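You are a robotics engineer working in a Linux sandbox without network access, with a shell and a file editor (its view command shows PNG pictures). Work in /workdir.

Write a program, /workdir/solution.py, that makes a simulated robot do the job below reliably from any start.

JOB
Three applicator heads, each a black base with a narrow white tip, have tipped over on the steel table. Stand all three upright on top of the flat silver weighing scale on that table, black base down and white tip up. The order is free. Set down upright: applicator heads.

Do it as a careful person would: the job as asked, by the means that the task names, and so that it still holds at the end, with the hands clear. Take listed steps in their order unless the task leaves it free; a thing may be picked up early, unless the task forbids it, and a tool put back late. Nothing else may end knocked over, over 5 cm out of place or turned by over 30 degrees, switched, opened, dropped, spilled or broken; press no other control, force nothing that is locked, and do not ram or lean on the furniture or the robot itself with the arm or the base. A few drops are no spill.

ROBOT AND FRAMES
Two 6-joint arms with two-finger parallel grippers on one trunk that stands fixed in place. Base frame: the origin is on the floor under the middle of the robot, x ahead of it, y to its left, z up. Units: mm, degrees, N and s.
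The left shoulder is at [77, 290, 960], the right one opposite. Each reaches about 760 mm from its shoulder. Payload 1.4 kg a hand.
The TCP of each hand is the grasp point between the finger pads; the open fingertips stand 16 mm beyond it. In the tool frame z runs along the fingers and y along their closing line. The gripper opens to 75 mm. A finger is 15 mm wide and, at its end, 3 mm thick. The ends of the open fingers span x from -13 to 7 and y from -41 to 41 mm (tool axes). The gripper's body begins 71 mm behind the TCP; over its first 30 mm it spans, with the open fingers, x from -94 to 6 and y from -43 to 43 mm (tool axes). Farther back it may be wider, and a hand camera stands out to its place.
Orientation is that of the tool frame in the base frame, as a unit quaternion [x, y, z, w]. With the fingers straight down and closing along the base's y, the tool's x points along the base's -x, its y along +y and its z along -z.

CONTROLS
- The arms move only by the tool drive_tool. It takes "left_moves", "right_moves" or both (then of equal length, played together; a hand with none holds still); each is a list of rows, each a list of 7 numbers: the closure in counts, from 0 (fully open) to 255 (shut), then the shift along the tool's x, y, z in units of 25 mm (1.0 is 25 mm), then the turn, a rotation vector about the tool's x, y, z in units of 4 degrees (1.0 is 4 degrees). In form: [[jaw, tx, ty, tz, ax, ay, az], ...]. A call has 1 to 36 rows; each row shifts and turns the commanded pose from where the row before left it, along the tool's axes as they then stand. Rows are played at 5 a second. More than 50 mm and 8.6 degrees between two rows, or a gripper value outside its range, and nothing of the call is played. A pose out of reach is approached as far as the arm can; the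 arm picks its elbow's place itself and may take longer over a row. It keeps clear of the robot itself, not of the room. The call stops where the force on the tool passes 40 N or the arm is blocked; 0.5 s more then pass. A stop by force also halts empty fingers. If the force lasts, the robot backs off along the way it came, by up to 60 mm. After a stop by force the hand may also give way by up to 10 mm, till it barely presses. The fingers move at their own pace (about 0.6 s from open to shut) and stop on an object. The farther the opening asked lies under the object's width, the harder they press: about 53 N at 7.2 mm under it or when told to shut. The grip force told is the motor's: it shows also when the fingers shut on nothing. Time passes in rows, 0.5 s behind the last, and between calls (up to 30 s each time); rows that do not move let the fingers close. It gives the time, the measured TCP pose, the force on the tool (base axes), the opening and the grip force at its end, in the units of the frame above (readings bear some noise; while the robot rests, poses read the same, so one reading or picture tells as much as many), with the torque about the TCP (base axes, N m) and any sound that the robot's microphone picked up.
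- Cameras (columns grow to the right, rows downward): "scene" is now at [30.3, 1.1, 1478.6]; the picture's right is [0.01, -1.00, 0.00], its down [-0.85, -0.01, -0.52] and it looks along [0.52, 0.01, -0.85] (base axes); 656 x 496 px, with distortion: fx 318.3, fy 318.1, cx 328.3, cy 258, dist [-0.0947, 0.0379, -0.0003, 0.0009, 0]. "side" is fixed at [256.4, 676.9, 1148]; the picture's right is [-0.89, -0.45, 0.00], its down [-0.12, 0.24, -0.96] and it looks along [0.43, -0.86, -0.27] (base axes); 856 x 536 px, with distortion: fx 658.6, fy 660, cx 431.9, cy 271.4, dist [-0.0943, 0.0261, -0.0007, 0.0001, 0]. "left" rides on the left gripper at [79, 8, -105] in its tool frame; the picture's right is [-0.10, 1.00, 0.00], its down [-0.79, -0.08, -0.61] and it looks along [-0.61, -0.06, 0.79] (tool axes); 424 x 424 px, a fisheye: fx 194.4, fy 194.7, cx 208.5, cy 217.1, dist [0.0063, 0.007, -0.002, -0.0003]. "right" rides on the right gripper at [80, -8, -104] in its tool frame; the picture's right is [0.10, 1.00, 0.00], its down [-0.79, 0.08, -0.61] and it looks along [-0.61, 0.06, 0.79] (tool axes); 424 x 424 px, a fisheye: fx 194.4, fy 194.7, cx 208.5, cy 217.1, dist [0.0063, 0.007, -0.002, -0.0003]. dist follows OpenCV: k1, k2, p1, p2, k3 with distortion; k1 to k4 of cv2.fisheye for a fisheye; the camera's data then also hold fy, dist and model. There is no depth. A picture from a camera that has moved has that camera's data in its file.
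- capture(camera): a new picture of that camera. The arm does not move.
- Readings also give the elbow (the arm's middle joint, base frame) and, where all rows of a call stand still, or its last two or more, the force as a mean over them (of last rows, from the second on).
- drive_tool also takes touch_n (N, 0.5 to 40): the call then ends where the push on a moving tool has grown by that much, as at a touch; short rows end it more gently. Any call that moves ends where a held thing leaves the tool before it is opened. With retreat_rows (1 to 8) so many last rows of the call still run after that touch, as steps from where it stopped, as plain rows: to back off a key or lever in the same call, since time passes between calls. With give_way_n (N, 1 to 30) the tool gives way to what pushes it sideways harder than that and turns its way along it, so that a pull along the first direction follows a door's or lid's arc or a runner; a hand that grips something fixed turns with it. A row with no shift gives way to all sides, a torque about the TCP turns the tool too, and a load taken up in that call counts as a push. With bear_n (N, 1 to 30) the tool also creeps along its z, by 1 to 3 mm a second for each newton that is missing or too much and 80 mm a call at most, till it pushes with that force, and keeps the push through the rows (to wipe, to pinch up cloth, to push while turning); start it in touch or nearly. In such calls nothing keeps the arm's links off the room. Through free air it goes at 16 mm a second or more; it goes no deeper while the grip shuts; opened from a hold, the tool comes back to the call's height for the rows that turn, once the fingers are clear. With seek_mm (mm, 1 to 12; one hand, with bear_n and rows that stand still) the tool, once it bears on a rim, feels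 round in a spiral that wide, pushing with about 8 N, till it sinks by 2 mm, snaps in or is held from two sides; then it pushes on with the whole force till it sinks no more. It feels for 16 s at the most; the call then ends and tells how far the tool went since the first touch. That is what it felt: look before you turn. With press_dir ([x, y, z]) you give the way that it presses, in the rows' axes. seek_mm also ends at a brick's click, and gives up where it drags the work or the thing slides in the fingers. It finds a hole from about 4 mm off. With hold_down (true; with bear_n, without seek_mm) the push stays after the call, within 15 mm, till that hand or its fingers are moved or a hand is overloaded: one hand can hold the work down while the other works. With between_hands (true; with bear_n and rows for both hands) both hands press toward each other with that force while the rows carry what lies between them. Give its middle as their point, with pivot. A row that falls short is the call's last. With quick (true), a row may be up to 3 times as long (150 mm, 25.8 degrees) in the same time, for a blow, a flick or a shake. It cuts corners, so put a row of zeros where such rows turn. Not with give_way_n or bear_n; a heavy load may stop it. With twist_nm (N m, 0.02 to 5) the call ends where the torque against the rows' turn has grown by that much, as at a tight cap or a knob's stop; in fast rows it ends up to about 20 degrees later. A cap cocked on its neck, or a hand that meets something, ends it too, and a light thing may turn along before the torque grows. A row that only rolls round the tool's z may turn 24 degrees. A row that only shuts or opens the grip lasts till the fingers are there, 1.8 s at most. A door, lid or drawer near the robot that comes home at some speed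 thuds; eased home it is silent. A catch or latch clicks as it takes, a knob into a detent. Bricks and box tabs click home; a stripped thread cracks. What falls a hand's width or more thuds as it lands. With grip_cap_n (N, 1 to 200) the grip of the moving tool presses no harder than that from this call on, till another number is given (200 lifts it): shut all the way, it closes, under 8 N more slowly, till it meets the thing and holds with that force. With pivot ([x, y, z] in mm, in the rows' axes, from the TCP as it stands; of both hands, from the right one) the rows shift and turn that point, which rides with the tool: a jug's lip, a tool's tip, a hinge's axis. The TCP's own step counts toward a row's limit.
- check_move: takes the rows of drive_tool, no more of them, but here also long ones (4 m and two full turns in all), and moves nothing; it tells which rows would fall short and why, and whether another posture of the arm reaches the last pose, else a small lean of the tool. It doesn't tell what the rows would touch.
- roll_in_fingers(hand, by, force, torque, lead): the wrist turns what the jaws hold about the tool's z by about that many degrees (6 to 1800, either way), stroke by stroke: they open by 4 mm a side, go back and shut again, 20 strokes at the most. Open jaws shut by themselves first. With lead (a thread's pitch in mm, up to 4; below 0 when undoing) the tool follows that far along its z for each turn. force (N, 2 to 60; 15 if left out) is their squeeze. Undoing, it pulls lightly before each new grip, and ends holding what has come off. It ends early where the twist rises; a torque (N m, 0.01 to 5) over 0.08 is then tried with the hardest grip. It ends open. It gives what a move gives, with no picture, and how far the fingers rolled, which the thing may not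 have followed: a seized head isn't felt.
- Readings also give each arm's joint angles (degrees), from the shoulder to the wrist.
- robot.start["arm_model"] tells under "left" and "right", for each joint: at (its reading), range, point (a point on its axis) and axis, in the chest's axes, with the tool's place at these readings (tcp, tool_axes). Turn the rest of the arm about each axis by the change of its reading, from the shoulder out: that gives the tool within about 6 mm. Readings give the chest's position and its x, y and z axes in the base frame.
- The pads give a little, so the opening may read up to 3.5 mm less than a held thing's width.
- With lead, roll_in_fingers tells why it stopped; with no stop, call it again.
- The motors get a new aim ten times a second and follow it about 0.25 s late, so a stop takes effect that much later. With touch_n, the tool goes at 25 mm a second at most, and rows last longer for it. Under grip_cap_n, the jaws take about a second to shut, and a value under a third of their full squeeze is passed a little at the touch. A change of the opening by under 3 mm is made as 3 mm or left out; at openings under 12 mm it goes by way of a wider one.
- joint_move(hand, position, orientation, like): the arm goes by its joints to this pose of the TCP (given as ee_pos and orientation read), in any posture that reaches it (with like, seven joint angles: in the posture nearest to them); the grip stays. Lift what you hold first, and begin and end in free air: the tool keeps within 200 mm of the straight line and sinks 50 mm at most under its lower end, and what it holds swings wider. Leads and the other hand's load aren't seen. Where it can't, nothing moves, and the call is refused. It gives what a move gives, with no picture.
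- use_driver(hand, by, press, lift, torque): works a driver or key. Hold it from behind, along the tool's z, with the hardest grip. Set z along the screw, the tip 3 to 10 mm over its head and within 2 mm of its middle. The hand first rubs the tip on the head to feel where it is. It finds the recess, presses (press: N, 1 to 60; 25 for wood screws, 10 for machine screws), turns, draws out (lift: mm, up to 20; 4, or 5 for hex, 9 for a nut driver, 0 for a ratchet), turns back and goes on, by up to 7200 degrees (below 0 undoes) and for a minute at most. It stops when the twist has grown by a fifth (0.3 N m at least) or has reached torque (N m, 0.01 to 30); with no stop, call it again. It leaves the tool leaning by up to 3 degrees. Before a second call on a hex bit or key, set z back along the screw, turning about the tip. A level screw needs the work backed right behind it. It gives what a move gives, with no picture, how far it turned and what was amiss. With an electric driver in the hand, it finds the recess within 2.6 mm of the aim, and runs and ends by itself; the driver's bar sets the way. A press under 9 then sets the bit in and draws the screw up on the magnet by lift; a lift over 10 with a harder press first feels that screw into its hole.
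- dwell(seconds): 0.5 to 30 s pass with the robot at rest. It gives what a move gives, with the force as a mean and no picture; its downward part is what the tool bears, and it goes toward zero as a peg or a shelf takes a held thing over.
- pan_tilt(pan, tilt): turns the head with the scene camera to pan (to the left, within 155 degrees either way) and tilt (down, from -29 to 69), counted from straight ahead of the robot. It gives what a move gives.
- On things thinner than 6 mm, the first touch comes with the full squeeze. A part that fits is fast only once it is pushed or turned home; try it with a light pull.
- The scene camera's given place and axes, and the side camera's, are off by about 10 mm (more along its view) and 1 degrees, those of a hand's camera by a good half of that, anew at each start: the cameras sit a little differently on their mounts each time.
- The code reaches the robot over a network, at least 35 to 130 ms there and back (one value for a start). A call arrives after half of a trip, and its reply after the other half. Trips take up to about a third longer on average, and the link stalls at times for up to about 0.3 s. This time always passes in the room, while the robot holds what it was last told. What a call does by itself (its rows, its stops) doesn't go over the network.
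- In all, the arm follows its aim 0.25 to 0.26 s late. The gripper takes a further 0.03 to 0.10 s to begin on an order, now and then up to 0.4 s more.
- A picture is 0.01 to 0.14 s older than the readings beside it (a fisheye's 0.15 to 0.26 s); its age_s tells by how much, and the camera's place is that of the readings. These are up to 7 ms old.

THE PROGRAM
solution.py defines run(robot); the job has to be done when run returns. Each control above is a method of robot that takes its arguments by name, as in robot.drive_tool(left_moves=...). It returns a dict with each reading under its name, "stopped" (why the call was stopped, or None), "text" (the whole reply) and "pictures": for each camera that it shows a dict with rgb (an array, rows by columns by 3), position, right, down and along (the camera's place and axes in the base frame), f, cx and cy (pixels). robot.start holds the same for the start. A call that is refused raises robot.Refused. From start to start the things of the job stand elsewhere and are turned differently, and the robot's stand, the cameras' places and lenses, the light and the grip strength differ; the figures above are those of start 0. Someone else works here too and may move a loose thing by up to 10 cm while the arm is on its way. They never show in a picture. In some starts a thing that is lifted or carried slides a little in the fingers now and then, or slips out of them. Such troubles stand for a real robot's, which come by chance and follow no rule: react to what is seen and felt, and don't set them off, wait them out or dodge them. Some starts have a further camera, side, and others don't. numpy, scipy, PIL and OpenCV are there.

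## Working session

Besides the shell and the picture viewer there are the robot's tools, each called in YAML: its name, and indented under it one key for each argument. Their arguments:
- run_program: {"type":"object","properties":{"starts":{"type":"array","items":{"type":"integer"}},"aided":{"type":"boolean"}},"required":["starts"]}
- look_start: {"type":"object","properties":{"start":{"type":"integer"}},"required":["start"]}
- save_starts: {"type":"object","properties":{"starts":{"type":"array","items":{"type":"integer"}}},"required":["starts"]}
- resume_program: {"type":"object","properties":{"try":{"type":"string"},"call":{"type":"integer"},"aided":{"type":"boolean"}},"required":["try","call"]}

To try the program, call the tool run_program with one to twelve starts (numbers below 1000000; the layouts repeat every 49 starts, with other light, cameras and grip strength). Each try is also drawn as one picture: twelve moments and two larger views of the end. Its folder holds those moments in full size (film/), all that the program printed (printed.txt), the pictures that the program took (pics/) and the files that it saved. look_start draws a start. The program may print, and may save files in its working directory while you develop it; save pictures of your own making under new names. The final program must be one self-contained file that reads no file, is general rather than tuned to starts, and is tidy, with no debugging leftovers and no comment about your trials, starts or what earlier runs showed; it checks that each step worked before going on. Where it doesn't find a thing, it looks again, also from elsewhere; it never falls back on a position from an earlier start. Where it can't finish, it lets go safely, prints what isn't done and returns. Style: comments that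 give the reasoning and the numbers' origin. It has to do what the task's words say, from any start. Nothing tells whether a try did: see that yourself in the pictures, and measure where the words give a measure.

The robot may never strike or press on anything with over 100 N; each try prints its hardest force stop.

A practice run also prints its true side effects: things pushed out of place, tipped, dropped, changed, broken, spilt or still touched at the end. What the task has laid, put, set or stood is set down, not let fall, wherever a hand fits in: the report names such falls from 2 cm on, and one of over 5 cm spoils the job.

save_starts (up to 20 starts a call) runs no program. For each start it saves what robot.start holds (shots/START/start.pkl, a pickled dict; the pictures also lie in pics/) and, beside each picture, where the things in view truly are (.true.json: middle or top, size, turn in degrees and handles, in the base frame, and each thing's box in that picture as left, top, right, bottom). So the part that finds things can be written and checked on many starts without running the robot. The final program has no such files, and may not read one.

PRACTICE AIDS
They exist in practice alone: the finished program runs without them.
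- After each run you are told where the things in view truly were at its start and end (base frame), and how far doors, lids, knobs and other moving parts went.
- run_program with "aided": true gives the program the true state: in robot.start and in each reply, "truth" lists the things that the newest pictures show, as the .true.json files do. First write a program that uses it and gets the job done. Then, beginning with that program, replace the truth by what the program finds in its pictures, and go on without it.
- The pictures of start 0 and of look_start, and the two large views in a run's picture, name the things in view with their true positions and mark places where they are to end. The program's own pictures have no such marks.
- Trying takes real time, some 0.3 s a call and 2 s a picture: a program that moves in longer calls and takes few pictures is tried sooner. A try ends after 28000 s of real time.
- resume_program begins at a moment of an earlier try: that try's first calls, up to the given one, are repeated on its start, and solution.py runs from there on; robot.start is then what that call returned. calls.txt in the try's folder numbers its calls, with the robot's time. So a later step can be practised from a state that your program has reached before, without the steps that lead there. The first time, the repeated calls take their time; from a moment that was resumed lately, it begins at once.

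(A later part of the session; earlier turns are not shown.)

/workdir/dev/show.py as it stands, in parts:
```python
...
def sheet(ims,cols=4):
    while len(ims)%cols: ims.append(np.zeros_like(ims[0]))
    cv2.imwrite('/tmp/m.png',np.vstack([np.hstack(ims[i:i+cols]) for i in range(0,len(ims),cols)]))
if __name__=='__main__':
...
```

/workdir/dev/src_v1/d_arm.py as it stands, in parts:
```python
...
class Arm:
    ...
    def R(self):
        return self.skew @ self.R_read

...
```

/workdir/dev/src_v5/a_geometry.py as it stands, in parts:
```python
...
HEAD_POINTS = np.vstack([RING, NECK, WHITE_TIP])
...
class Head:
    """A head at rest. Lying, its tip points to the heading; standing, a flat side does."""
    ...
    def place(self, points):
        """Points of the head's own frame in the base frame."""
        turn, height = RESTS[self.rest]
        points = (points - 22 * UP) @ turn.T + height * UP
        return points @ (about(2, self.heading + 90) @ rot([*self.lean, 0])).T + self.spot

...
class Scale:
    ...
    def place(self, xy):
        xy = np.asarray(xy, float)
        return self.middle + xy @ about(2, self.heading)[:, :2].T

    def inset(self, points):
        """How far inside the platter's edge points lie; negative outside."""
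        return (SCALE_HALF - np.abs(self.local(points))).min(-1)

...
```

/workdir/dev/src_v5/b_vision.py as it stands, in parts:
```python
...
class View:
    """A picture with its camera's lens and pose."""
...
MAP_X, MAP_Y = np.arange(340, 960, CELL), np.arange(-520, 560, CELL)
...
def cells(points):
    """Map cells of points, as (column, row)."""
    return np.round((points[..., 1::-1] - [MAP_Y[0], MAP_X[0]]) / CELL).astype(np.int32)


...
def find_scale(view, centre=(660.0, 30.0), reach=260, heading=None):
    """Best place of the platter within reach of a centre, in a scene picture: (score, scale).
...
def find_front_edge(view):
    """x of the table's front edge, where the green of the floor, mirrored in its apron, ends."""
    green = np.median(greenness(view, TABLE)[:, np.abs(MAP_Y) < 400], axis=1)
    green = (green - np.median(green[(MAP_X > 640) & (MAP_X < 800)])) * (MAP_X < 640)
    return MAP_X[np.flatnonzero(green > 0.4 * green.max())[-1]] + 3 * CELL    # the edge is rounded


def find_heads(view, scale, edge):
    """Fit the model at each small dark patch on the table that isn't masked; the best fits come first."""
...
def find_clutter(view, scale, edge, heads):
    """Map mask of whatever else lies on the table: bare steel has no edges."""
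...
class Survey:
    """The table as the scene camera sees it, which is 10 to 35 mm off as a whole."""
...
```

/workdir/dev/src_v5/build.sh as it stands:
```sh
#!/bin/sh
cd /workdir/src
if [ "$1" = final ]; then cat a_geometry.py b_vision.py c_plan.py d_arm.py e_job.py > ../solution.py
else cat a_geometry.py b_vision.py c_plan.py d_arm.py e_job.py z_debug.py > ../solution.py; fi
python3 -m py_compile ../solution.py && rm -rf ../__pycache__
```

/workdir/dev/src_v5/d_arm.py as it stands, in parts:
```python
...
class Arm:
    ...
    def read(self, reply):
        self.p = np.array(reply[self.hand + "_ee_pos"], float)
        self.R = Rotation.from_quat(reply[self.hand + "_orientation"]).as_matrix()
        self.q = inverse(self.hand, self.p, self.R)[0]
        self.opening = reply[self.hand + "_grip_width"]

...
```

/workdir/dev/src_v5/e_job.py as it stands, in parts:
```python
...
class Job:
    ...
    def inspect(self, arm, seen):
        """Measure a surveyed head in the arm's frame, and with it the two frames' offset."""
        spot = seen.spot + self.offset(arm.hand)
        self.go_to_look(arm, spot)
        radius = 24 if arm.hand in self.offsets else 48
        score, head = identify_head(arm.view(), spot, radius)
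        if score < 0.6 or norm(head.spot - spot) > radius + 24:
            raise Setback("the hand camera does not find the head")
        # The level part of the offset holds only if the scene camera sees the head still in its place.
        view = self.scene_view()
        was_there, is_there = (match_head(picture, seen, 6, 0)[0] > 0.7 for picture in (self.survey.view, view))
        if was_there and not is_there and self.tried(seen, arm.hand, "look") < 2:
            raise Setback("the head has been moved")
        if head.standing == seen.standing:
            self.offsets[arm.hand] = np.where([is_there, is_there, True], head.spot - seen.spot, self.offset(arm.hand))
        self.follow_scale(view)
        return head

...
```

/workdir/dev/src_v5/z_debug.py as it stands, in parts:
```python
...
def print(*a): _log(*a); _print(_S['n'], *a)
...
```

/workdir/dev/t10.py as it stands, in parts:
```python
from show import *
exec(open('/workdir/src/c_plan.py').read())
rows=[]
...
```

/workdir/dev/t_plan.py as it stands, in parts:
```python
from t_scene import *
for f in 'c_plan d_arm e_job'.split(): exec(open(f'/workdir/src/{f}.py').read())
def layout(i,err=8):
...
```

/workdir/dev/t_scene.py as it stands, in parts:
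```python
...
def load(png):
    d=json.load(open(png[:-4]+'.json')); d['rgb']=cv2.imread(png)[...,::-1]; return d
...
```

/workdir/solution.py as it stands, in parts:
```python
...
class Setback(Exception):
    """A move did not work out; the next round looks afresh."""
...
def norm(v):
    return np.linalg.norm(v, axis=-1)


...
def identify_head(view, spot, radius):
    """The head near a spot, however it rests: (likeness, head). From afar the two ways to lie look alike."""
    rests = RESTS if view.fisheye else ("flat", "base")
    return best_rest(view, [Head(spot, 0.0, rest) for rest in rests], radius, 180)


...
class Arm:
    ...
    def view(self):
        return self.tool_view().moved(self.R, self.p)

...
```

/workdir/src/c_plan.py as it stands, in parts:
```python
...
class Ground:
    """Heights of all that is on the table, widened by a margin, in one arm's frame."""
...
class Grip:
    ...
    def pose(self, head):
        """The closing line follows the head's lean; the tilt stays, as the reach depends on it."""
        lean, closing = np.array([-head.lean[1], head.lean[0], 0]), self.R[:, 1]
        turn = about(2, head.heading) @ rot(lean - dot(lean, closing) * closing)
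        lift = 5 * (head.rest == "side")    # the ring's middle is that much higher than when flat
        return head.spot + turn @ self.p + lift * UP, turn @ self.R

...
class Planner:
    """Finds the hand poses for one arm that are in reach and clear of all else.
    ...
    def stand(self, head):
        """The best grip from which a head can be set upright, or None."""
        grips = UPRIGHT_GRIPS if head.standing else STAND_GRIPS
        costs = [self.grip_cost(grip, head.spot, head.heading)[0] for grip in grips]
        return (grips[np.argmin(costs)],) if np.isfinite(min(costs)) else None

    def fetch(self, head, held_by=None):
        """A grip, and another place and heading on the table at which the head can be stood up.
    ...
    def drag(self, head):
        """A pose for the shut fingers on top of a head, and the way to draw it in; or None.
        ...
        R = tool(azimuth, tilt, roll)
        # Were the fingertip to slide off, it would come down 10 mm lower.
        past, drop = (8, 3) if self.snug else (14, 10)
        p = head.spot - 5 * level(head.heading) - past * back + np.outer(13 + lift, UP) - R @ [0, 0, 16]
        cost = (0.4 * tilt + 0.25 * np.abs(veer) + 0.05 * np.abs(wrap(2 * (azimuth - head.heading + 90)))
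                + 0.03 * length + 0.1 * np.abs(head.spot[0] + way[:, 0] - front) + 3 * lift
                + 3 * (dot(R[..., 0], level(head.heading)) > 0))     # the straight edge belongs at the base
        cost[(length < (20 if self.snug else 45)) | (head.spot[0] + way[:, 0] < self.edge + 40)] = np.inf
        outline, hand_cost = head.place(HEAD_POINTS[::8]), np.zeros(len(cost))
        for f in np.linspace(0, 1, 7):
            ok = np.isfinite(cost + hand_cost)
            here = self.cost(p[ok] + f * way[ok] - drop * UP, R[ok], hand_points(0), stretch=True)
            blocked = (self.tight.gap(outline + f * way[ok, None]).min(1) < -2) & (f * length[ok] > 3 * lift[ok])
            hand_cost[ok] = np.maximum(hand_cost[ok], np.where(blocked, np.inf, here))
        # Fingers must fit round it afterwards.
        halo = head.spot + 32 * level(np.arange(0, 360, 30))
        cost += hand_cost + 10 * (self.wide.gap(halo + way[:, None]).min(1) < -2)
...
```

run_program:
  starts: [217645,50008,50015,70615,149993,262147,399989,409070]

```text
start 217645: the program ran to its end; ended at 171 s after 92 calls; force stops 0; side effects: none; picture: runs/028_start217645/film.png
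truly, at the start (base frame, mm): applicator head middle [600.0, -132.0, 807.0], turned 0.0 degrees; parts scale middle [587.0, 22.0, 809.0], turned 106.0 degrees; applicator head middle [630.0, 188.0, 807.0], turned 0.0 degrees; applicator head middle [700.0, -132.0, 807.0], turned 0.0 degrees; parts scale tare button middle [654.0, 99.0, 819.0], slid to -0.0 (shut 0.0, open 2.0)
truly, at the end (base frame, mm): applicator head middle [663.0, -12.0, 840.0], turned 115.0 degrees; parts scale middle [646.0, 15.0, 809.0], turned 107.0 degrees; applicator head middle [630.0, 188.0, 807.0], turned 0.0 degrees; applicator head middle [700.0, -132.0, 807.0], turned 0.0 degrees; empty tray middle [706.0, -480.0, 807.0], turned -90.0 degrees
truly, parts that move: parts scale tare button slides from 0 (shut) to 2 (open) mm: -0 at the start, -0 to -0 on the way, -0 at the end; spray bottle trigger turns from 0 (shut) to 20 (open) degrees: -0 at the start, -0 to -0 on the way, -0 at the end
45 Setback: emulated slip.
92 Not done: 2 of the 3 heads could not be stood upright on the scale.

start 50008: the program ran to its end; ended at 227 s after 120 calls; force stops 0; side effects: none; picture: runs/028_start50008/film.png
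truly, at the start (base frame, mm): applicator head middle [600.0, -82.0, 807.0], turned 0.0 degrees; parts scale middle [621.0, 87.0, 809.0], turned 84.0 degrees; applicator head middle [630.0, 238.0, 807.0], turned 0.0 degrees; applicator head middle [700.0, -82.0, 807.0], turned 0.0 degrees
truly, at the end (base frame, mm): applicator head middle [556.0, 304.0, 807.0], turned 24.0 degrees; parts scale middle [621.0, 87.0, 809.0], turned 84.0 degrees; applicator head middle [630.0, 238.0, 807.0], turned 0.0 degrees; applicator head middle [604.0, 58.0, 840.0], turned 95.0 degrees; empty tray middle [706.0, -430.0, 807.0], turned -90.0 degrees
truly, parts that move: parts scale tare button slides from 0 (shut) to 2 (open) mm: -0 at the start, -0 to -0 on the way, -0 at the end; spray bottle trigger turns from 0 (shut) to 20 (open) degrees: -0 at the start, -0 to -0 on the way, -0 at the end; inspection lamp switch slides from 0 (shut) to 2 (open) mm: -0 at the start, -0 to -0 on the way, -0 at the end
45 Setback: emulated slip.
120 Not done: 2 of the 3 heads could not be stood upright on the scale.

start 50015: the program ran to its end; ended at 274 s after 148 calls; force stops 0; side effects: none; picture: runs/028_start50015/film.png
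truly, at the start (base frame, mm): applicator head middle [600.0, -132.0, 807.0], turned 0.0 degrees; parts scale middle [623.0, 23.0, 809.0], turned -4.0 degrees; applicator head middle [630.0, 188.0, 807.0], turned 0.0 degrees; applicator head middle [700.0, -132.0, 807.0], turned 0.0 degrees; parts scale tare button middle [672.0, -67.0, 819.0], slid to -0.0 (shut 0.0, open 2.0)
truly, at the end (base frame, mm): applicator head middle [648.0, -2.0, 840.0], turned 104.0 degrees; parts scale middle [623.0, 23.0, 809.0], turned -4.0 degrees; applicator head middle [630.0, 188.0, 807.0], turned 0.0 degrees; applicator head middle [700.0, -132.0, 807.0], turned 0.0 degrees; empty tray middle [706.0, -480.0, 807.0], turned -90.0 degrees
truly, parts that move: parts scale tare button slides from 0 (shut) to 2 (open) mm: -0 at the start, -0 to -0 on the way, -0 at the end; spray bottle trigger turns from 0 (shut) to 20 (open) degrees: -0 at the start, -0 to -0 on the way, -0 at the end
70 Setback: emulated slip.
148 Not done: 2 of the 3 heads could not be stood upright on the scale.

start 70615: the program ran to its end; ended at 179 s after 104 calls; force stops 0; side effects: none; picture: runs/028_start70615/film.png
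truly, at the start (base frame, mm): applicator head middle [600.0, -82.0, 807.0], turned 0.0 degrees; parts scale middle [587.0, 84.0, 809.0], turned -74.0 degrees; applicator head middle [630.0, 238.0, 807.0], turned 0.0 degrees; applicator head middle [700.0, -82.0, 807.0], turned 0.0 degrees; parts scale tare button middle [519.0, 8.0, 819.0], slid to -0.0 (shut 0.0, open 2.0)
truly, at the end (base frame, mm): applicator head middle [596.0, 97.0, 840.0], turned 114.0 degrees; parts scale middle [587.0, 84.0, 809.0], turned -74.0 degrees; applicator head middle [630.0, 238.0, 807.0], turned 0.0 degrees; applicator head middle [700.0, -82.0, 807.0], turned 0.0 degrees; empty tray middle [706.0, -430.0, 807.0], turned -90.0 degrees
truly, parts that move: parts scale tare button slides from 0 (shut) to 2 (open) mm: -0 at the start, -0 to -0 on the way, -0 at the end; spray bottle trigger turns from 0 (shut) to 20 (open) degrees: -0 at the start, -0 to -0 on the way, -0 at the end
45 Setback: emulated slip.
104 Not done: 2 of the 3 heads could not be stood upright on the scale.

start 149993: the program ran to its end; ended at 222 s after 120 calls; force stops 0; side effects: none; picture: runs/028_start149993/film.png
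truly, at the start (base frame, mm): applicator head middle [600.0, -182.0, 807.0], turned 0.0 degrees; parts scale middle [669.0, -4.0, 809.0], turned 87.0 degrees; applicator head middle [630.0, 138.0, 807.0], turned 0.0 degrees; applicator head middle [700.0, -182.0, 807.0], turned 0.0 degrees
truly, at the end (base frame, mm): applicator head middle [669.0, -35.0, 840.0], turned 112.0 degrees; parts scale middle [668.0, -5.0, 809.0], turned 86.0 degrees; applicator head middle [630.0, 138.0, 807.0], turned 0.0 degrees; applicator head middle [700.0, -182.0, 807.0], turned 0.0 degrees
truly, parts that move: parts scale tare button slides from 0 (shut) to 2 (open) mm: -0 at the start, -0 to -0 on the way, -0 at the end; spray bottle trigger turns from 0 (shut) to 20 (open) degrees: -0 at the start, -0 to -0 on the way, -0 at the end
44 Setback: emulated slip.
120 Not done: 2 of the 3 heads could not be stood upright on the scale.

start 262147: the program ran to its end; ended at 451 s after 217 calls; force stops 0; side effects: none; picture: runs/028_start262147/film.png
truly, at the start (base frame, mm): applicator head middle [600.0, -82.0, 807.0], turned 0.0 degrees; parts scale middle [604.0, 69.0, 809.0], turned 84.0 degrees; applicator head middle [630.0, 238.0, 807.0], turned 0.0 degrees; applicator head middle [700.0, -82.0, 807.0], turned 0.0 degrees; parts scale tare button middle [695.0, 115.0, 819.0], slid to -0.0 (shut 0.0, open 2.0)
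truly, at the end (base frame, mm): applicator head middle [591.0, -30.0, 816.0], turned -19.0 degrees; parts scale middle [604.0, 69.0, 809.0], turned 84.0 degrees; applicator head middle [630.0, 238.0, 807.0], turned 0.0 degrees; applicator head middle [595.0, 50.0, 840.0], turned 90.0 degrees; empty tray middle [706.0, -430.0, 807.0], turned -90.0 degrees
truly, parts that move: parts scale tare button slides from 0 (shut) to 2 (open) mm: -0 at the start, -0 to -0 on the way, -0 at the end; spray bottle trigger turns from 0 (shut) to 20 (open) degrees: -0 at the start, -0 to -0 on the way, -0 at the end; inspection lamp switch slides from 0 (shut) to 2 (open) mm: -0 at the start, -0 to -0 on the way, -0 at the end
45 Setback: emulated slip.
141 Setback: this arm has no way to move the head.
148 Setback: this arm has no way to move the head.
154 Setback: the hand camera does not find the head.
160 Setback: the hand camera does not find the head.
169 Setback: the head is not where it was.
178 Setback: the head is not where it was.
184 Setback: the hand camera does not find the head.
190 Setback: the hand camera does not find the head.
196 Setback: the hand camera does not find the head.
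202 Setback: the hand camera does not find the head.
213 Setback: the hand camera does not find the head.
217 Not done: 2 of the 3 heads could not be stood upright on the scale.

start 399989: the program ran to its end; ended at 294 s after 154 calls; force stops 0; side effects: none; picture: runs/028_start399989/film.png
truly, at the start (base frame, mm): applicator head middle [600.0, -132.0, 807.0], turned 0.0 degrees; parts scale middle [646.0, 55.0, 809.0], turned -93.0 degrees; applicator head middle [630.0, 188.0, 807.0], turned 0.0 degrees; applicator head middle [700.0, -132.0, 807.0], turned 0.0 degrees; parts scale tare button middle [557.0, 4.0, 819.0], slid to -0.0 (shut 0.0, open 2.0)
truly, at the end (base frame, mm): applicator head middle [563.0, 269.0, 807.0], turned -176.0 degrees; parts scale middle [646.0, 55.0, 809.0], turned -93.0 degrees; applicator head middle [630.0, 188.0, 807.0], turned 0.0 degrees; applicator head middle [642.0, 23.0, 840.0], turned 131.0 degrees; empty tray middle [706.0, -480.0, 807.0], turned -90.0 degrees
truly, parts that move: parts scale tare button slides from 0 (shut) to 2 (open) mm: -0 at the start, -0 to -0 on the way, -0 at the end; spray bottle trigger turns from 0 (shut) to 20 (open) degrees: -0 at the start, -0 to -0 on the way, -0 at the end; inspection lamp switch slides from 0 (shut) to 2 (open) mm: -0 at the start, -0 to -0 on the way, -0 at the end
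45 Setback: emulated slip.
56 Setback: the head is out of reach that way.
154 Not done: 2 of the 3 heads could not be stood upright on the scale.

start 409070: the program ran to its end; ended at 348 s after 149 calls; force stops 0; side effects: none; picture: runs/028_start409070/film.png
truly, at the start (base frame, mm): applicator head middle [600.0, -182.0, 807.0], turned 0.0 degrees; parts scale middle [666.0, -29.0, 809.0], turned 180.0 degrees; applicator head middle [630.0, 138.0, 807.0], turned 0.0 degrees; applicator head middle [700.0, -182.0, 807.0], turned 0.0 degrees; parts scale tare button middle [611.0, 57.0, 819.0], slid to -0.0 (shut 0.0, open 2.0)
truly, at the end (base frame, mm): applicator head middle [655.0, -159.0, 807.0], turned 107.0 degrees; parts scale middle [666.0, -29.0, 809.0], turned 180.0 degrees; applicator head middle [630.0, 138.0, 807.0], turned 0.0 degrees; applicator head middle [609.0, -235.0, 807.0], turned 32.0 degrees
truly, parts that move: parts scale tare button slides from 0 (shut) to 2 (open) mm: -0 at the start, -0 to -0 on the way, -0 at the end; spray bottle trigger turns from 0 (shut) to 20 (open) degrees: -0 at the start, -0 to -0 on the way, -0 at the end
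45 Setback: emulated slip.
54 Setback: the head is out of reach that way.
65 Setback: the head is not where it was.
84 Setback: the hand camera does not find the head.
90 Setback: the hand camera does not find the head.
96 Setback: the hand camera does not find the head.
102 Setback: the hand camera does not find the head.
120 Setback: the hand camera does not find the head.
126 Setback: the hand camera does not find the head.
132 Setback: the hand camera does not find the head.
138 Setback: the hand camera does not find the head.
145 Setback: this arm has no way to move the head.
149 Not done: 3 of the 3 heads could not be stood upright on the scale.
```

```bash
cd /workdir; for s in 262147 409070; do echo "== $s"; grep -v -E " err |scale \(|in place|grip |spot " runs/028_start$s/log.txt | awk '/HOOK/{f=1} f' | grep -v -E "fit .*(SIDE|STANDING)" | cut -c1-170 | head -75; done
```

```text
== 262147
[ 44    77] HOOK slip at -11 [561.3  -9.7 861.7]
[ 45    79] Setback: emulated slip.
[ 55    99] SURVEY edge 502.0 ['[ 718.8 -102.6  800. ] h-88', '[648.7 221.5 800. ] h-87'] 
[ 57   105]    fit 0.89 [706.  -74.8 805.7] h-91 d [-1.5  0.9  5.2] lean [-2.1 -0.1] 
[ 58   105]   inspected right [706.  -74.8 805.7] h-91 offset [-12.8  27.8   5.7]
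[ 58   105] DRAG right o0 tilt54 cost0 [-141.   -22.9   -0. ]
[ 60   110]    fit 0.92 [701.8 -75.2 808.1] h-91 d [-4.2 -0.4  2.4] lean [ 0.  -0.6] 
[ 62   113]    fit 0.78 [701.  -75.8 808.4] h-91 d [-0.8 -0.6  0.4] lean [-0.  -0.9] 
[ 73   138] SURVEY edge 502.0 ['[648.9 221.8 800. ] h-87', '[ 581.5 -140.8  800. ] h-65'] 
[ 75   143]    fit 0.95 [ 570.7 -114.4  800.4] h-65 d [ 2.  -1.4 -5.3] lean [-0.6 -0.1] 
[ 76   143]   inspected right [ 570.7 -114.4  800.4] h-65 offset [-10.8  26.4   0.4]
[ 76   143] FETCH right o60 tilt26 cost10 -> [541.2 -68.  800.4] h-82
[ 78   146]    fit 0.93 [ 565.7 -113.8  802.5] h-66 d [-5.1  0.6  2.1] lean [0.5 0.4] 
[ 80   148]    fit 0.93 [ 566.3 -117.3  803.1] h-66 d [ 0.6 -3.5  0.6] lean [-0.2  0.1] 
[ 83   151]    fit 0.85 [ 565.3 -116.4  801.9] h-65 d [-1.   0.9 -1.2] lean [-0.3  0.8] 
[ 95   169]    touch True [ 0.2 -1.8  1.3]
[105   188] SURVEY edge 502.0 ['[550.  -96.4 800. ] h-79', '[649.1 221.7 800. ] h-87'] 
[107   194]    fit 0.88 [539.5 -69.7 800.3] h-79 d [ 0.2  0.3 -0.1] lean [0.2 0.1] 
[108   194]   inspected right [539.5 -69.7 800.3] h-79 offset [-10.5  26.7   0.3]
[108   194] STAND right o48 tilt32 cost6
[110   201]    fit 0.91 [534.4 -74.9 800.8] h-82 d [-5.1 -5.2  0.5] lean [-0.5  0. ] 
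[112   203]    fit 0.83 [534.2 -75.  803. ] h-82 d [-0.2 -0.1  2.2] lean [-0.2 -0.1] 
[115   206]    fit 0.86 [533.6 -74.9 801.7] h-82 d [-0.5  0.1 -1.3] lean [0.2 0. ] 
[124   231]    fit 0.93 [534.7 -72.7 798.3] h-82 d [ 1.1  2.2 -3.4] lean [ 7.6 -0.1] 
[133   243]    touch True [3.7 0.8 8.4]
[136   247]    fit 0.89 [604.8  45.9 823.4] h-13 d [13.6  0.  -3.3] lean [ 5.  -0.6] 
[138   253] SURVEY edge 502.0 ['[612.3  22.7 818. ] h2 STANDING DONE', '[649.2 221.6 800. ] h-87', '[616.1 -49.9 800. ] h-126'] 
[140   260]    fit 0.85 [592.6 -24.7 814.7] h-119 d [-13.   -1.5  14.4] lean [13.2  1.1] 
[141   260]   inspected right [592.6 -24.7 814.7] h-119 offset [-23.5  25.2  14.7]
[141   260] Setback: this arm has no way to move the head.
[145   270] SURVEY edge 502.0 ['[612.4  22.7 818. ] h4 STANDING DONE', '[649.2 221.7 800. ] h-87', '[616.  -49.8 800. ] h-126'] 
[147   277]    fit 0.82 [592.5 -25.1 815. ] h-120 d [-0.  -0.5  0.3] lean [10.8  0.8] 
[148   277]   inspected right [592.5 -25.1 815. ] h-120 offset [-23.5  24.7  15. ]
[148   277] Setback: this arm has no way to move the head.
[152   287] SURVEY edge 502.0 ['[612.5  22.7 818. ] h5 STANDING DONE', '[649.2 221.8 800. ] h-87', '[616.1 -49.9 800. ] h-126'] 
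[154   294]    fit 0.74 [639.3 -62.  794. ] h-33 d [ 46.7 -36.9  -6. ] lean [-5.9 -1.4] 
[154   294] Setback: the hand camera does not find the head.
[158   304] SURVEY edge 502.0 ['[612.4  22.7 818. ] h4 STANDING DONE', '[649.2 221.7 800. ] h-87', '[616.1 -49.8 800. ] h-126'] 
[160   311]    fit 0.71 [630.5   8.3 787.5] h-88 d [ 37.8  33.3 -12.5] lean [1.6 0.5] 
[160   311] Setback: the hand camera does not find the head.
[164   322] SURVEY edge 502.0 ['[612.4  22.7 818. ] h4 STANDING DONE', '[649.  221.7 800. ] h-87', '[616.1 -49.9 800. ] h-126'] 
[166   329]    fit 0.69 [612.4 -34.9 814.6] h-43 d [19.8 -9.8 14.6] lean [ 1.5 -1.2] 
[167   329]   inspected left [638.8 -55.1 789.6] h-25 SIDE offset [ 22.7  -5.2 -10.4]
[167   329] DRAG left o0 tilt60 cost0 [-54.1  -0.4  -0. ]
[169   336]    fit 0.51 [615.8 -47.9 782.5] h-29 d [-22.9   7.2  -7.1] lean [6.3 0.6] 
[169   336] Setback: the head is not where it was.
[173   346] SURVEY edge 502.0 ['[612.5  22.7 818. ] h6 STANDING DONE', '[649.1 221.6 800. ] h-87', '[615.5 -49.1 800. ] h-134'] 
[175   352]    fit 0.68 [649.9 -72.9 792.2] h-40 d [ 11.7 -18.6   2.6] lean [-1.6 -0.8] 
[176   352]   inspected left [643.5 -59.6 786.8] h-26 SIDE offset [ 28.  -10.5 -13.2]
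[176   352] DRAG left o0 tilt60 cost0 [-53.5  -0.3  -0. ]
[178   358]    fit 0.45 [632.3 -52.2 771.8] h-6 d [-11.2   7.4 -15. ] lean [-0.2 -0.8] 
[178   358] Setback: the head is not where it was.
[182   368] SURVEY edge 502.0 ['[649.2 221.7 800. ] h-87', '[613.9  31.3 818. ] h-4 STANDING', '[616.1 -50.3 800. ] h-128'] 
[184   374]    fit 0.92 [628.5  22.8 791. ] h-28 d [-13.4   2.  -13.8] lean [7.5 1.9] 
[184   374] Setback: the hand camera does not find the head.
[188   382] SURVEY edge 502.0 ['[649.3 221.7 800. ] h-87', '[613.9  31.3 818. ] h-4 STANDING', '[616.5 -49.8 800. ] h-129'] 
[190   388]    fit 0.94 [628.4  21.8 790.9] h-28 d [-13.4   1.  -13.9] lean [7.8 1.9] 
[190   388] Setback: the hand camera does not find the head.
[194   397] SURVEY edge 502.0 ['[649.2 221.7 800. ] h-87', '[613.8  31.3 818. ] h-4 STANDING', '[615.5 -49.1 800. ] h-134'] 
[196   403]    fit 0.88 [629.1  20.7 788.7] h-25 d [-12.7  -0.  -16.1] lean [8.6 2. ] 
[196   403] Setback: the hand camera does not find the head.
[200   411] SURVEY edge 502.0 ['[649.1 221.7 800. ] h-87', '[613.8  31.3 818. ] h-4 STANDING', '[616.1 -50.2 800. ] h-128'] 
[202   417]    fit 0.92 [628.4  21.2 790. ] h-28 d [-13.4   0.3 -14.8] lean [8.2 1.9] 
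[202   417] Setback: the hand camera does not find the head.
[206   426] SURVEY edge 502.0 ['[649.2 221.7 800. ] h-87', '[613.8  31.3 818. ] h-4 STANDING', '[616.  -49.9 800. ] h-126'] 
[208   432]    fit 0.93 [638.9  91.1 790.8] h33 d [ 48.6  35.1 -42.2] lean [ 6.3 -1.2] 
[209   432]   inspected right [598.1  57.7 823.8] h-2 STANDING offset [-15.7  26.4   5.8]
[211   437] SURVEY edge 502.0 ['[613.9  31.4 818. ] h-4 STANDING DONE', '[649.2 221.8 800. ] h-86', '[616.2 -49.8 800. ] h-126'] 
[213   442]    fit 0.98 [631.6 236.7 800.1] h-91 d [-45.5  25.4  13.3] lean [-2.4 -0.1] 
[213   442] Setback: the hand camera does not find the head.
[217   450] SURVEY edge 502.0 ['[613.9  31.3 818. ] h-4 STANDING DONE', '[649.2 221.7 800. ] h-87', '[615.5 -49.2 800. ] h-134'] 
[217   450] Not done: 2 of the 3 heads could not be stood upright on the scale.
[217   450] end
== 409070
[ 44    93] HOOK slip at 0 [ 645.8 -143.2  859.4]
[ 45    94] Setback: emulated slip.
[ 49   105] SURVEY edge 496.0 ['[638.4 141.1 800. ] h-87', '[ 714.1 -179.8  800. ] h-80', '[ 690.4 -155.8  800. ] h42'] 
[ 51   112]    fit 0.69 [ 696.2 -154.1  787.5] h-16 d [13.4 -1.8 -9.6] lean [2.7 0.7] 
[ 52   112]   inspected right [ 696.2 -154.1  787.5] h-16 offset [  5.8   1.7 -12.5]
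[ 52   112] DRAG right o0 tilt48 cost0 [-131.2  -55.5   -0. ]
[ 54   117]    fit 0.78 [ 745.5 -178.6  773.3] h-4 d [ 49.3 -24.5 -14.2] lean [ 4.2 -0.8] 
[ 54   117] Setback: the head is out of reach that way.
[ 60   130] SURVEY edge 498.0 ['[640.5 144.  800. ] h-86', '[ 716.8 -177.8  800. ] h-89', '[ 690.7 -153.9  800. ] h35'] 
[ 62   138]    fit 0.65 [ 670.2 -164.2  804.6] h-178 d [-26.3 -12.   17.1] lean [-0.5  0.2] 
[ 63   138]   inspected right [ 670.2 -164.2  804.6] h-178 offset [5.8 1.7 4.6]
[ 63   138] DRAG right o0 tilt42 cost0 [-105.2  -67.1   -0. ]
[ 65   144]    fit 0.55 [ 681.1 -177.5  827.9] h178 d [ 10.8 -13.3  23.3] lean [-2.9 -0.8] 
[ 65   144] Setback: the head is not where it was.
[ 70   156] SURVEY edge 496.0 ['[638.6 141.  800. ] h-88', '[ 715.6 -180.4  800. ] h-89', '[ 690.2 -156.2  800. ] h42'] 
[ 72   163]    fit 0.81 [ 707.  -177.3  794.9] h-92 d [ 11.  -22.9  -9.7] lean [0.2 1.9] 
[ 73   163]   inspected right [ 707.  -177.3  794.9] h-92 offset [ 16.8 -21.2  -5.1]
[ 73   163] DRAG right o0 tilt48 cost0 [-134.2  -56.2   -0. ]
[ 75   168]    fit 0.87 [ 705.4 -179.5  797. ] h-92 d [-1.7 -2.1  2.1] lean [0.2 0.5] 
[ 77   170]    fit 0.68 [ 712.8 -184.1  791.8] h-90 d [ 7.4 -4.6 -5.2] lean [5.3 1.1] 
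[ 82   185] SURVEY edge 496.0 ['[638.5 141.  800. ] h-87', '[ 590.5 -254.   800. ] h-53', '[ 668.6 -160.9  800. ] h9'] 
[ 84   191]    fit 0.40 [ 596.3 -252.7  788.2] h85 d [-11.   22.5  -6.7] lean [-2.2  0.1] 
[ 84   191] Setback: the hand camera does not find the head.
[ 88   199] SURVEY edge 498.0 ['[638.5 141.1 800. ] h-86', '[ 590.5 -254.1  800. ] h-53', '[ 668.6 -160.8  800. ] h8'] 
[ 90   205]    fit 0.40 [ 593.4 -254.7  790.1] h82 d [-13.9  20.6  -4.8] lean [-2.4  0.1] 
[ 90   205] Setback: the hand camera does not find the head.
[ 94   212] SURVEY edge 496.0 ['[638.4 141.2 800. ] h-86', '[ 590.5 -254.1  800. ] h-53', '[ 668.6 -160.9  800. ] h9'] 
[ 96   218]    fit 0.41 [ 594.1 -256.4  790.5] h92 d [-13.2  18.9  -4.4] lean [-3.2  0.1] 
[ 96   218] Setback: the hand camera does not find the head.
[100   226] SURVEY edge 496.0 ['[638.5 141.  800. ] h-87', '[ 590.5 -254.1  800. ] h-53', '[ 668.5 -160.9  800. ] h9'] 
[102   231]    fit 0.40 [ 596.1 -253.5  788.3] h89 d [-11.2  21.8  -6.5] lean [-1.9  0.2] 
[102   231] Setback: the hand camera does not find the head.
[106   238] SURVEY edge 496.0 ['[638.4 141.2 800. ] h-86', '[ 590.6 -254.1  800. ] h-53', '[ 668.6 -160.7  800. ] h8'] 
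[108   248]    fit 1.00 [ 579.3 -263.9  812.9] h-42 d [-28.1  11.3  12.9] lean [ 0.2 -1.1] 
[109   248]   inspected left [ 579.3 -263.9  812.9] h-42 offset [-11.3  -9.8  12.9]
[109   248] DRAG left o0 tilt66 cost0 [25.7 23.7 -0. ]
[111   255]    fit 0.92 [ 571.6 -266.7  815.6] h-51 d [-7.8 -2.8  2.7] lean [-2.1  1.3] 
[113   257]    fit 0.92 [ 573.8 -264.1  815.6] h-50 d [ 2.2  2.6 -0. ] lean [-3.2  1.1] 
[118   273] SURVEY edge 496.0 ['[638.5 140.9 800. ] h-87', '[ 622.7 -235.3  800. ] h-57', '[ 668.5 -160.8  800. ] h8'] 
[120   279]    fit 0.41 [ 620.4 -240.3  794.5] h87 d [-19.1  16.1  -0.4] lean [-3.8  0.2] 
[120   279] Setback: the hand camera does not find the head.
[124   286] SURVEY edge 498.0 ['[638.6 141.  800. ] h-87', '[ 622.7 -235.1  800. ] h-57', '[ 668.6 -160.6  800. ] h8'] 
[126   293]    fit 0.39 [ 627.4 -231.8  787.4] h80 d [-12.1  24.5  -7.5] lean [0.  0.2] 
[126   293] Setback: the hand camera does not find the head.
[130   301] SURVEY edge 496.0 ['[638.5 141.1 800. ] h-87', '[ 622.7 -235.1  800. ] h-57', '[ 668.6 -160.8  800. ] h9'] 
[132   307]    fit 0.40 [ 624.2 -236.   790.1] h80 d [-15.3  20.3  -4.7] lean [-1.3  0.1] 
[132   307] Setback: the hand camera does not find the head.
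[136   315] SURVEY edge 496.0 ['[638.6 140.9 800. ] h-87', '[ 622.7 -235.2  800. ] h-57', '[ 668.6 -160.8  800. ] h9'] 
[138   321]    fit 0.39 [ 625.2 -235.6  789.8] h86 d [-14.3  20.8  -5.1] lean [-1.3  0.2] 
[138   321] Setback: the hand camera does not find the head.
[142   328] SURVEY edge 496.0 ['[638.4 141.2 800. ] h-86', '[ 622.7 -235.   800. ] h-57', '[ 668.5 -160.6  800. ] h9'] 
[144   337]    fit 1.00 [ 615.7 -242.7  813.2] h-37 d [4.2 2.1 0.3] lean [-1.5 -2.2] 
[145   337]   inspected left [ 615.7 -242.7  813.2] h-37 offset [-7.  -7.7 13.2]
[145   337] Setback: this arm has no way to move the head.
[149   348] SURVEY edge 496.0 ['[638.5 141.1 800. ] h-88', '[ 622.6 -235.1  800. ] h-57', '[ 668.6 -160.7  800. ] h10'] 
[149   348] Not done: 3 of the 3 heads could not be stood upright on the scale.
[149   348] end
```

```bash
cd /workdir; for s in 217645 50008 50015 70615 149993 399989; do echo "== $s"; grep -E "HOOK|SURVEY|STAND |FETCH|DRAG|Setback" runs/028_start$s/log.txt | grep -v fit | awk '/HOOK/{f=1} f' | cut -c1-170 | head -14; done
```

```text
== 217645
[ 44    77] HOOK slip at -14 [572.8 -65.4 852.9]
[ 45    79] Setback: emulated slip.
[ 49    90] SURVEY edge 484.0 ['[ 694.6 -122.6  800. ] h-89', '[630.1 196.7 800. ] h-89', '[592.5 -96.7 800. ] h-87'] 
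[ 52    96] DRAG right o0 tilt42 cost0 [-35.9 -30.5  -0. ]
[ 61   116] SURVEY edge 484.0 ['[ 694.6 -122.6  800. ] h-89', '[630.  196.6 800. ] h-89', '[ 546.8 -113.1  800. ] h-95'] 
[ 64   122] STAND right o56 tilt32 cost3
[ 92   171] SURVEY edge 484.0 ['[659.9  -4.2 818. ] h28 STANDING DONE', '[ 694.6 -122.6  800. ] h-89', '[630.1 196.8 800. ] h-89'] 
== 50008
[ 44    78] HOOK slip at -1 [568.7  14.1 858.1]
[ 45    80] Setback: emulated slip.
[ 49    91] SURVEY edge 490.0 ['[635.  251.5 800. ] h-88', '[703.8 -71.7 800. ] h-89', '[601.6  25.2 818. ] h-13'] 
[ 52    97] FETCH left o56 tilt40 cost6 -> [535.9 308.  798.1] h-98
[ 75   139] SURVEY edge 490.0 ['[635.1 251.6 800. ] h-88', '[703.9 -71.7 800. ] h-88', '[560.1 318.4 800. ] h-65'] 
[ 78   145] DRAG right o0 tilt54 cost0 [-143.5    2.2   -0. ]
[ 90   172] SURVEY edge 490.0 ['[561.7 -67.  800. ] h-80', '[635.1 251.6 800. ] h-88', '[560.1 318.5 800. ] h-65'] 
[ 93   178] STAND right o56 tilt35 cost4
[120   227] SURVEY edge 490.0 ['[608.   69.1 818. ] h7 STANDING DONE', '[635.  251.6 800. ] h-88', '[560.1 318.4 800. ] h-65'] 
== 50015
[ 69   124] HOOK slip at -1 [587.6 -96.4 859.9]
[ 70   125] Setback: emulated slip.
[ 74   136] SURVEY edge 492.0 ['[ 706.5 -129.5  800. ] h-88', '[632.8 191.  800. ] h-87', '[ 635.4 -104.8  800. ] h-10'] 
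[ 77   144] DRAG right o0 tilt42 cost0 [-52.2 -58.9  -0. ]
[ 86   165] SURVEY edge 492.0 ['[ 706.4 -129.5  800. ] h-88', '[632.8 191.  800. ] h-87', '[ 593.1 -172.8  800. ] h15'] 
[ 89   172] FETCH right o56 tilt20 cost5 -> [ 521.7 -200.   803. ] h128
[118   220] SURVEY edge 492.0 ['[ 525.7 -192.8  800. ] h123', '[ 706.4 -129.5  800. ] h-88', '[632.8 191.  800. ] h-88'] 
[121   226] STAND right o56 tilt35 cost4
[148   274] SURVEY edge 492.0 ['[652.6   0.3 818. ] h17 STANDING DONE', '[ 706.5 -129.5  800. ] h-87', '[632.8 191.  800. ] h-87'] 
== 70615
[ 44    75] HOOK slip at -14 [562.6 -12.7 866.2]
[ 45    77] Setback: emulated slip.
[ 49    88] SURVEY edge 490.0 ['[574.3 -40.6 800. ] h-68', '[700.9 -67.7 800. ] h-89', '[634.4 248.8 800. ] h-88'] 
[ 52    94] FETCH right o60 tilt31 cost11 -> [539.3 -56.  792.4] h-82
[ 74   126] SURVEY edge 490.0 ['[544.9 -49.4 800. ] h-84', '[701.  -67.6 800. ] h-89', '[634.4 248.7 800. ] h-88'] 
[ 77   132] STAND right o56 tilt35 cost4
[104   179] SURVEY edge 490.0 ['[598.9 108.7 818. ] h10 STANDING DONE', '[701.  -67.6 800. ] h-89', '[634.8 249.1 800. ] h-86'] 
== 149993
[ 43    79] HOOK slip at -4 [597.4 -78.  851.9]
[ 44    80] Setback: emulated slip.
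[ 48    91] SURVEY edge 468.0 ['[ 674.9 -152.9  800. ] h-88', '[606.6 161.4 800. ] h-88', '[610.6 -89.  800. ] h-64'] 
[ 51    98] DRAG right o0 tilt42 cost0 [-69.1 -56.3  -0. ]
[ 63   122] SURVEY edge 468.0 ['[ 674.7 -152.9  800. ] h-88', '[ 566.1 -141.6  800. ] h-53', '[606.6 161.2 800. ] h-89'] 
[ 66   128] FETCH right o60 tilt31 cost11 -> [ 548.2 -140.   790.9] h-90
[ 89   165] SURVEY edge 468.0 ['[ 520.2 -116.   800. ] h-88', '[ 674.7 -152.9  800. ] h-88', '[606.9 161.5 800. ] h-87'] 
[ 92   171] STAND right o56 tilt35 cost0
[120   222] SURVEY edge 468.0 ['[645.  -10.7 818. ] h34 STANDING DONE', '[ 675.  -152.9  800. ] h-88', '[606.7 161.5 800. ] h-87'] 
== 399989
[ 44    79] HOOK slip at 1 [613.2 -25.2 868.4]
[ 45    81] Setback: emulated slip.
[ 49    92] SURVEY edge 482.0 ['[ 686.8 -141.3  800. ] h-90', '[631.9 176.9 800. ] h-90', '[637.1 -34.3 818. ] h-1'] 
[ 52    98] DRAG left o0 tilt42 cost0 [-73.2 130.9  -0. ]
[ 56   108] Setback: the head is out of reach that way.
[ 60   119] SURVEY edge 484.0 ['[ 686.8 -141.3  800. ] h-90', '[631.9 176.8 800. ] h-90', '[637.2 -33.8 818. ] h-3'] 
[ 63   128] DRAG left o0 tilt54 cost0 [-75.8  93.   -0. ]
[ 75   153] SURVEY edge 482.0 ['[ 686.8 -141.3  800. ] h-89', '[631.9 176.8 800. ] h-90', '[579.7  60.5 818. ] h-16'] 
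[ 78   160] FETCH left o56 tilt30 cost6 -> [543.2 272.  791.8] h98
[111   211] SURVEY edge 484.0 ['[ 686.7 -141.4  800. ] h-90', '[631.9 176.8 800. ] h-90', '[569.  258.3 800. ] h91'] 
[114   218] DRAG right o0 tilt48 cost0 [-140.3  -12.2   -0. ]
[123   240] SURVEY edge 482.0 ['[ 554.7 -136.8  800. ] h-100', '[631.9 176.8 800. ] h-90', '[569.  258.3 800. ] h91'] 
[126   245] STAND right o56 tilt32 cost11
[154   294] SURVEY edge 482.0 ['[636.6  11.8 818. ] h41 STANDING DONE', '[631.9 176.8 800. ] h-90', '[569.  258.3 800. ] h91'] 
```

```bash
cd /workdir/dev; cat t_scene.py | head -30; ls ../runs/028_start262147/pics | sed -n '1,200p' | grep png | tr '\n' ' '
```

```text
import sys,json,glob,time,pickle
exec(open('/workdir/src/a_geometry.py').read()); exec(open('/workdir/src/b_vision.py').read())
np.set_printoptions(precision=1,suppress=True,linewidth=200)
def load(png):
    d=json.load(open(png[:-4]+'.json')); d['rgb']=cv2.imread(png)[...,::-1]; return d
if __name__=='__main__':
  for i in range(50):
    s=pickle.load(open(f'/workdir/shots/{i}/start.pkl','rb')); v=View(s['pictures']['scene'])
    T=json.load(open(f'/workdir/shots/{i}/pics/000_scene.true.json'))['things']
    ts=[t for t in T if t['name']=='parts scale'][0]; tb=[t for t in T if 'button' in t['name']]
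    t0=time.time(); sc,scale=find_scale(v); t1=time.time(); e=find_front_edge(v)
    off=scale.middle-ts['centre']
    print(i,f'{sc:.2f}',off[:2],f"{wrap(scale.heading-(ts['yaw']-90)):.0f}",(scale.place(BUTTON)-off-tb[0]['centre'])[:2] if tb else None,'edge',e-off[0],f'{t1-t0:.1f}s')
000_left.png 000_right.png 000_scene.png 000_side.png 005_scene.png 008_right.png 009_scene.png 011_right.png 013_right.png 017_right.png 022_scene.png 037_scene.png 040_right.png 041_scene.png 044_right.png 046_right.png 050_right.png 054_scene.png 063_scene.png 065_scene.png 067_scene.png 069_scene.png 072_right.png 073_scene.png 075_right.png 078_right.png 085_scene.png 087_scene.png 089_scene.png 091_scene.png 093_right.png 094_scene.png 096_right.png 098_right.png 102_right.png 106_scene.png 120_scene.png 122_scene.png 124_scene.png 126_scene.png 128_right.png 129_scene.png 131_right.png 133_right.png 137_right.png 140_scene.png 142_scene.png 144_scene.png 146_right.png 159_right.png 162_scene.png 164_right.png 165_scene.png 169_scene.png 171_right.png 172_scene.png 176_scene.png 178_left.png 183_scene.png 185_left.png 190_scene.png 192_left.png 193_scene.png 195_left.png 199_scene.png 201_left.png 202_scene.png 204_left.png 208_scene.png 210_left.png 214_scene.png 216_left.png 220_scene.png 222_left.png 226_scene.png 228_left.png 232_scene.png 234_right.png 235_scene.png 237_scene.png 239_left.png 243_scene.png 
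```

```bash
cd /workdir/dev; cat > t30.py <<'E'
from t_scene import *
for f in 'c_plan d_arm e_job'.split(): exec(open(f'/workdir/src/{f}.py').read())
v=View(load('/workdir/runs/028_start262147/pics/162_scene.png'))
sc=find_scale(v)[1]; e=find_front_edge(v); hs=find_heads(v,sc,e)
print(sc,e,hs)
S=Survey(v,sc,e,find_clutter(v,sc,e,hs),hs,[h for h in hs if h.standing])
seen=min(hs,key=lambda h:h.spot[1]); print(sc.inset(seen.spot))
off=np.array([-23.5,25.2,14.7]); head=Head(np.array([592.6,-24.7,814.7]),-119.,'flat',(13.2,1.1))
for snug in (False,True):
  for h in (head,replace(head,lean=(0,0))):
    P=Planner('right',S,off,seen,snug); print(snug,P.stand(h),P.fetch(h),P.drag(h))
g=Ground(S,off,2,seen).z; im=np.clip((g-780)*3,0,255).astype(np.uint8)[::-1,::-1]
im=cv2.cvtColor(im,cv2.COLOR_GRAY2BGR)
for c in cells(head.place(HEAD_POINTS)-off): im[len(MAP_X)-1-c[1],len(MAP_Y)-1-c[0]]=(0,0,255)
a=cv2.resize(im[70:260,150:420],None,fx=3,fy=3,interpolation=cv2.INTER_NEAREST)
b=cv2.resize(cv2.imread('/workdir/runs/028_start262147/pics/164_right.png'),(570,570))
cv2.imwrite('/tmp/m.png',np.hstack([a,b]))
E
python3 t30.py
```

```text
Scale(middle=array([622.2,  50.8, 818. ]), heading=np.float64(353.0)) 502.0 [Head(spot=array([649.2, 221.6, 800. ]), heading=np.float64(-87.05180689333648), rest='flat', lean=(np.float64(-3.03009713013192e-06), np.float64(2.951682990905375e-05))), Head(spot=array([612.3,  22.8, 818. ]), heading=np.float64(1.0039762190223647), rest='base', lean=(np.float64(-3.92707254539172e-05), np.float64(-6.639650790163037e-05))), Head(spot=array([616.1, -49.9, 800. ]), heading=np.float64(-125.68169174458214), rest='flat', lean=(np.float64(2.9384803708775132e-05), np.float64(1.6261537458388652e-05)))]
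-15.682771420513973
False None None None
False None None None
True None None None
True None None (Grip(p=array([-2.5, -1.1, 36.9]), R=array([[-0.3, -0.7, -0.6],
       [-0.9,  0.2,  0.3],
       [-0.1,  0.7, -0.7]]), opening=0, cost=0.0), array([-46.9, -35.8,  -0. ]))
```

View /tmp/m.png

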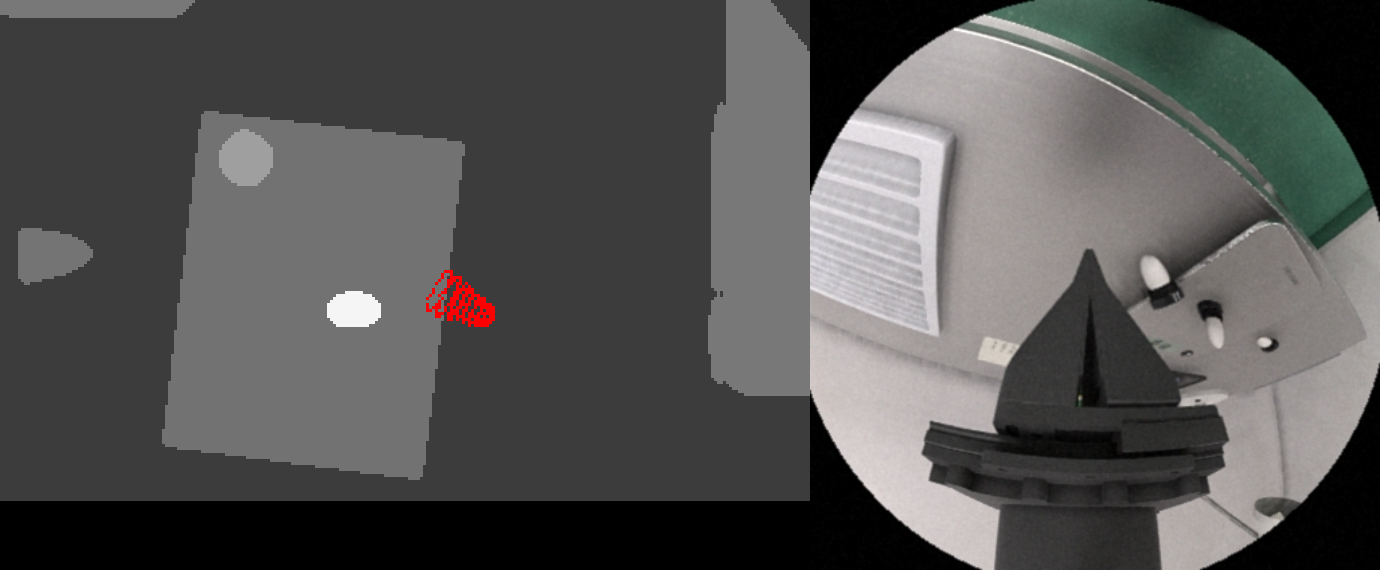

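```bash
cd /workdir; python3 - <<'E'
p='src/c_plan.py'; s=open(p).read()
s=s.replace("outline, hand_cost = head.place(HEAD_POINTS[::8]), np.zeros(len(cost))","outline, hand_cost = Head(head.spot, head.heading).place(HEAD_POINTS[::8]), np.zeros(len(cost))")
s=s.replace('''        """The closing line follows the head's lean; the tilt stays, as the reach depends on it."""
        lean, closing = np.array([-head.lean[1], head.lean[0], 0]), self.R[:, 1]''','''        """Open fingers' closing line follows the head's lean; the tilt stays, as the reach depends on it."""
        lean, closing = np.array([-head.lean[1], head.lean[0], 0]) * (self.opening > 0), self.R[:, 1]''')
open(p,'w').write(s)
p='src/e_job.py'; s=open(p).read()
old=s[s.index("        radius = 24 if arm.hand in self.offsets else 48"):s.index("        # The level part of the offset holds")]
new='''        close_view = arm.view()
        for radius in (24, 48) if arm.hand in self.offsets else (48,):      # a known offset narrows the search
            score, head = identify_head(close_view, spot, radius)
            if score > 0.6 and norm(head.spot - spot) < radius + 24:
                break
        else:
            raise Setback("the hand camera does not find the head")
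'''
s=s.replace(old,new)
open(p,'w').write(s)
E
awk 'length>120{print FILENAME": "FNR": "length}' src/[a-e]*.py
cd dev; python3 t30.py | tail -5; (python3 t_plan.py n "range(49)" | tail -4) & (python3 t_plan.py d "range(60)" | tail -4); wait
cd ..; sed -i '/^# stop as soon/,$d' dev/z_rim.py; src/build.sh; cat dev/z_rim.py >> solution.py; python3 -m py_compile solution.py && echo ok
```

```text
       [-0.9,  0.2,  0.3],
       [-0.1,  0.7, -0.7]]), opening=0, cost=0.0), array([-46.9, -35.8,  -0. ]))
True None None (Grip(p=array([-2.5, -1.1, 36.9]), R=array([[-0.3, -0.7, -0.6],
       [-0.9,  0.2,  0.3],
       [-0.1,  0.7, -0.7]]), opening=0, cost=0.0), array([-46.9, -35.8,  -0. ]))
== 45 None [588.  49.] 177 e491 (3, 'sdfsFS') 1s 
== 46 None [604.  69.] -6 e493 (3, 'sdfsFS') 1s 
== 47 None [632. -28.] 166 e542 (3, 'fsdfsDFS') 1s 
== 48 None [657.  32.] 2 e489 (3, 'sdfsFS') 1s 
== 56 0 [644.  77.] -174 e492 (3, 'fsdfsFS') 1s 
== 57 1 [695. -20.] -16 e541 (3, 'fsdfsDFS') 1s 
== 58 1 [619.  44.] 171 e488 (3, 'sdfsDFS') 2s 
== 59 2 [568.  86.] 4 e491 (3, 'sdfsFS') 1s 
ok
```

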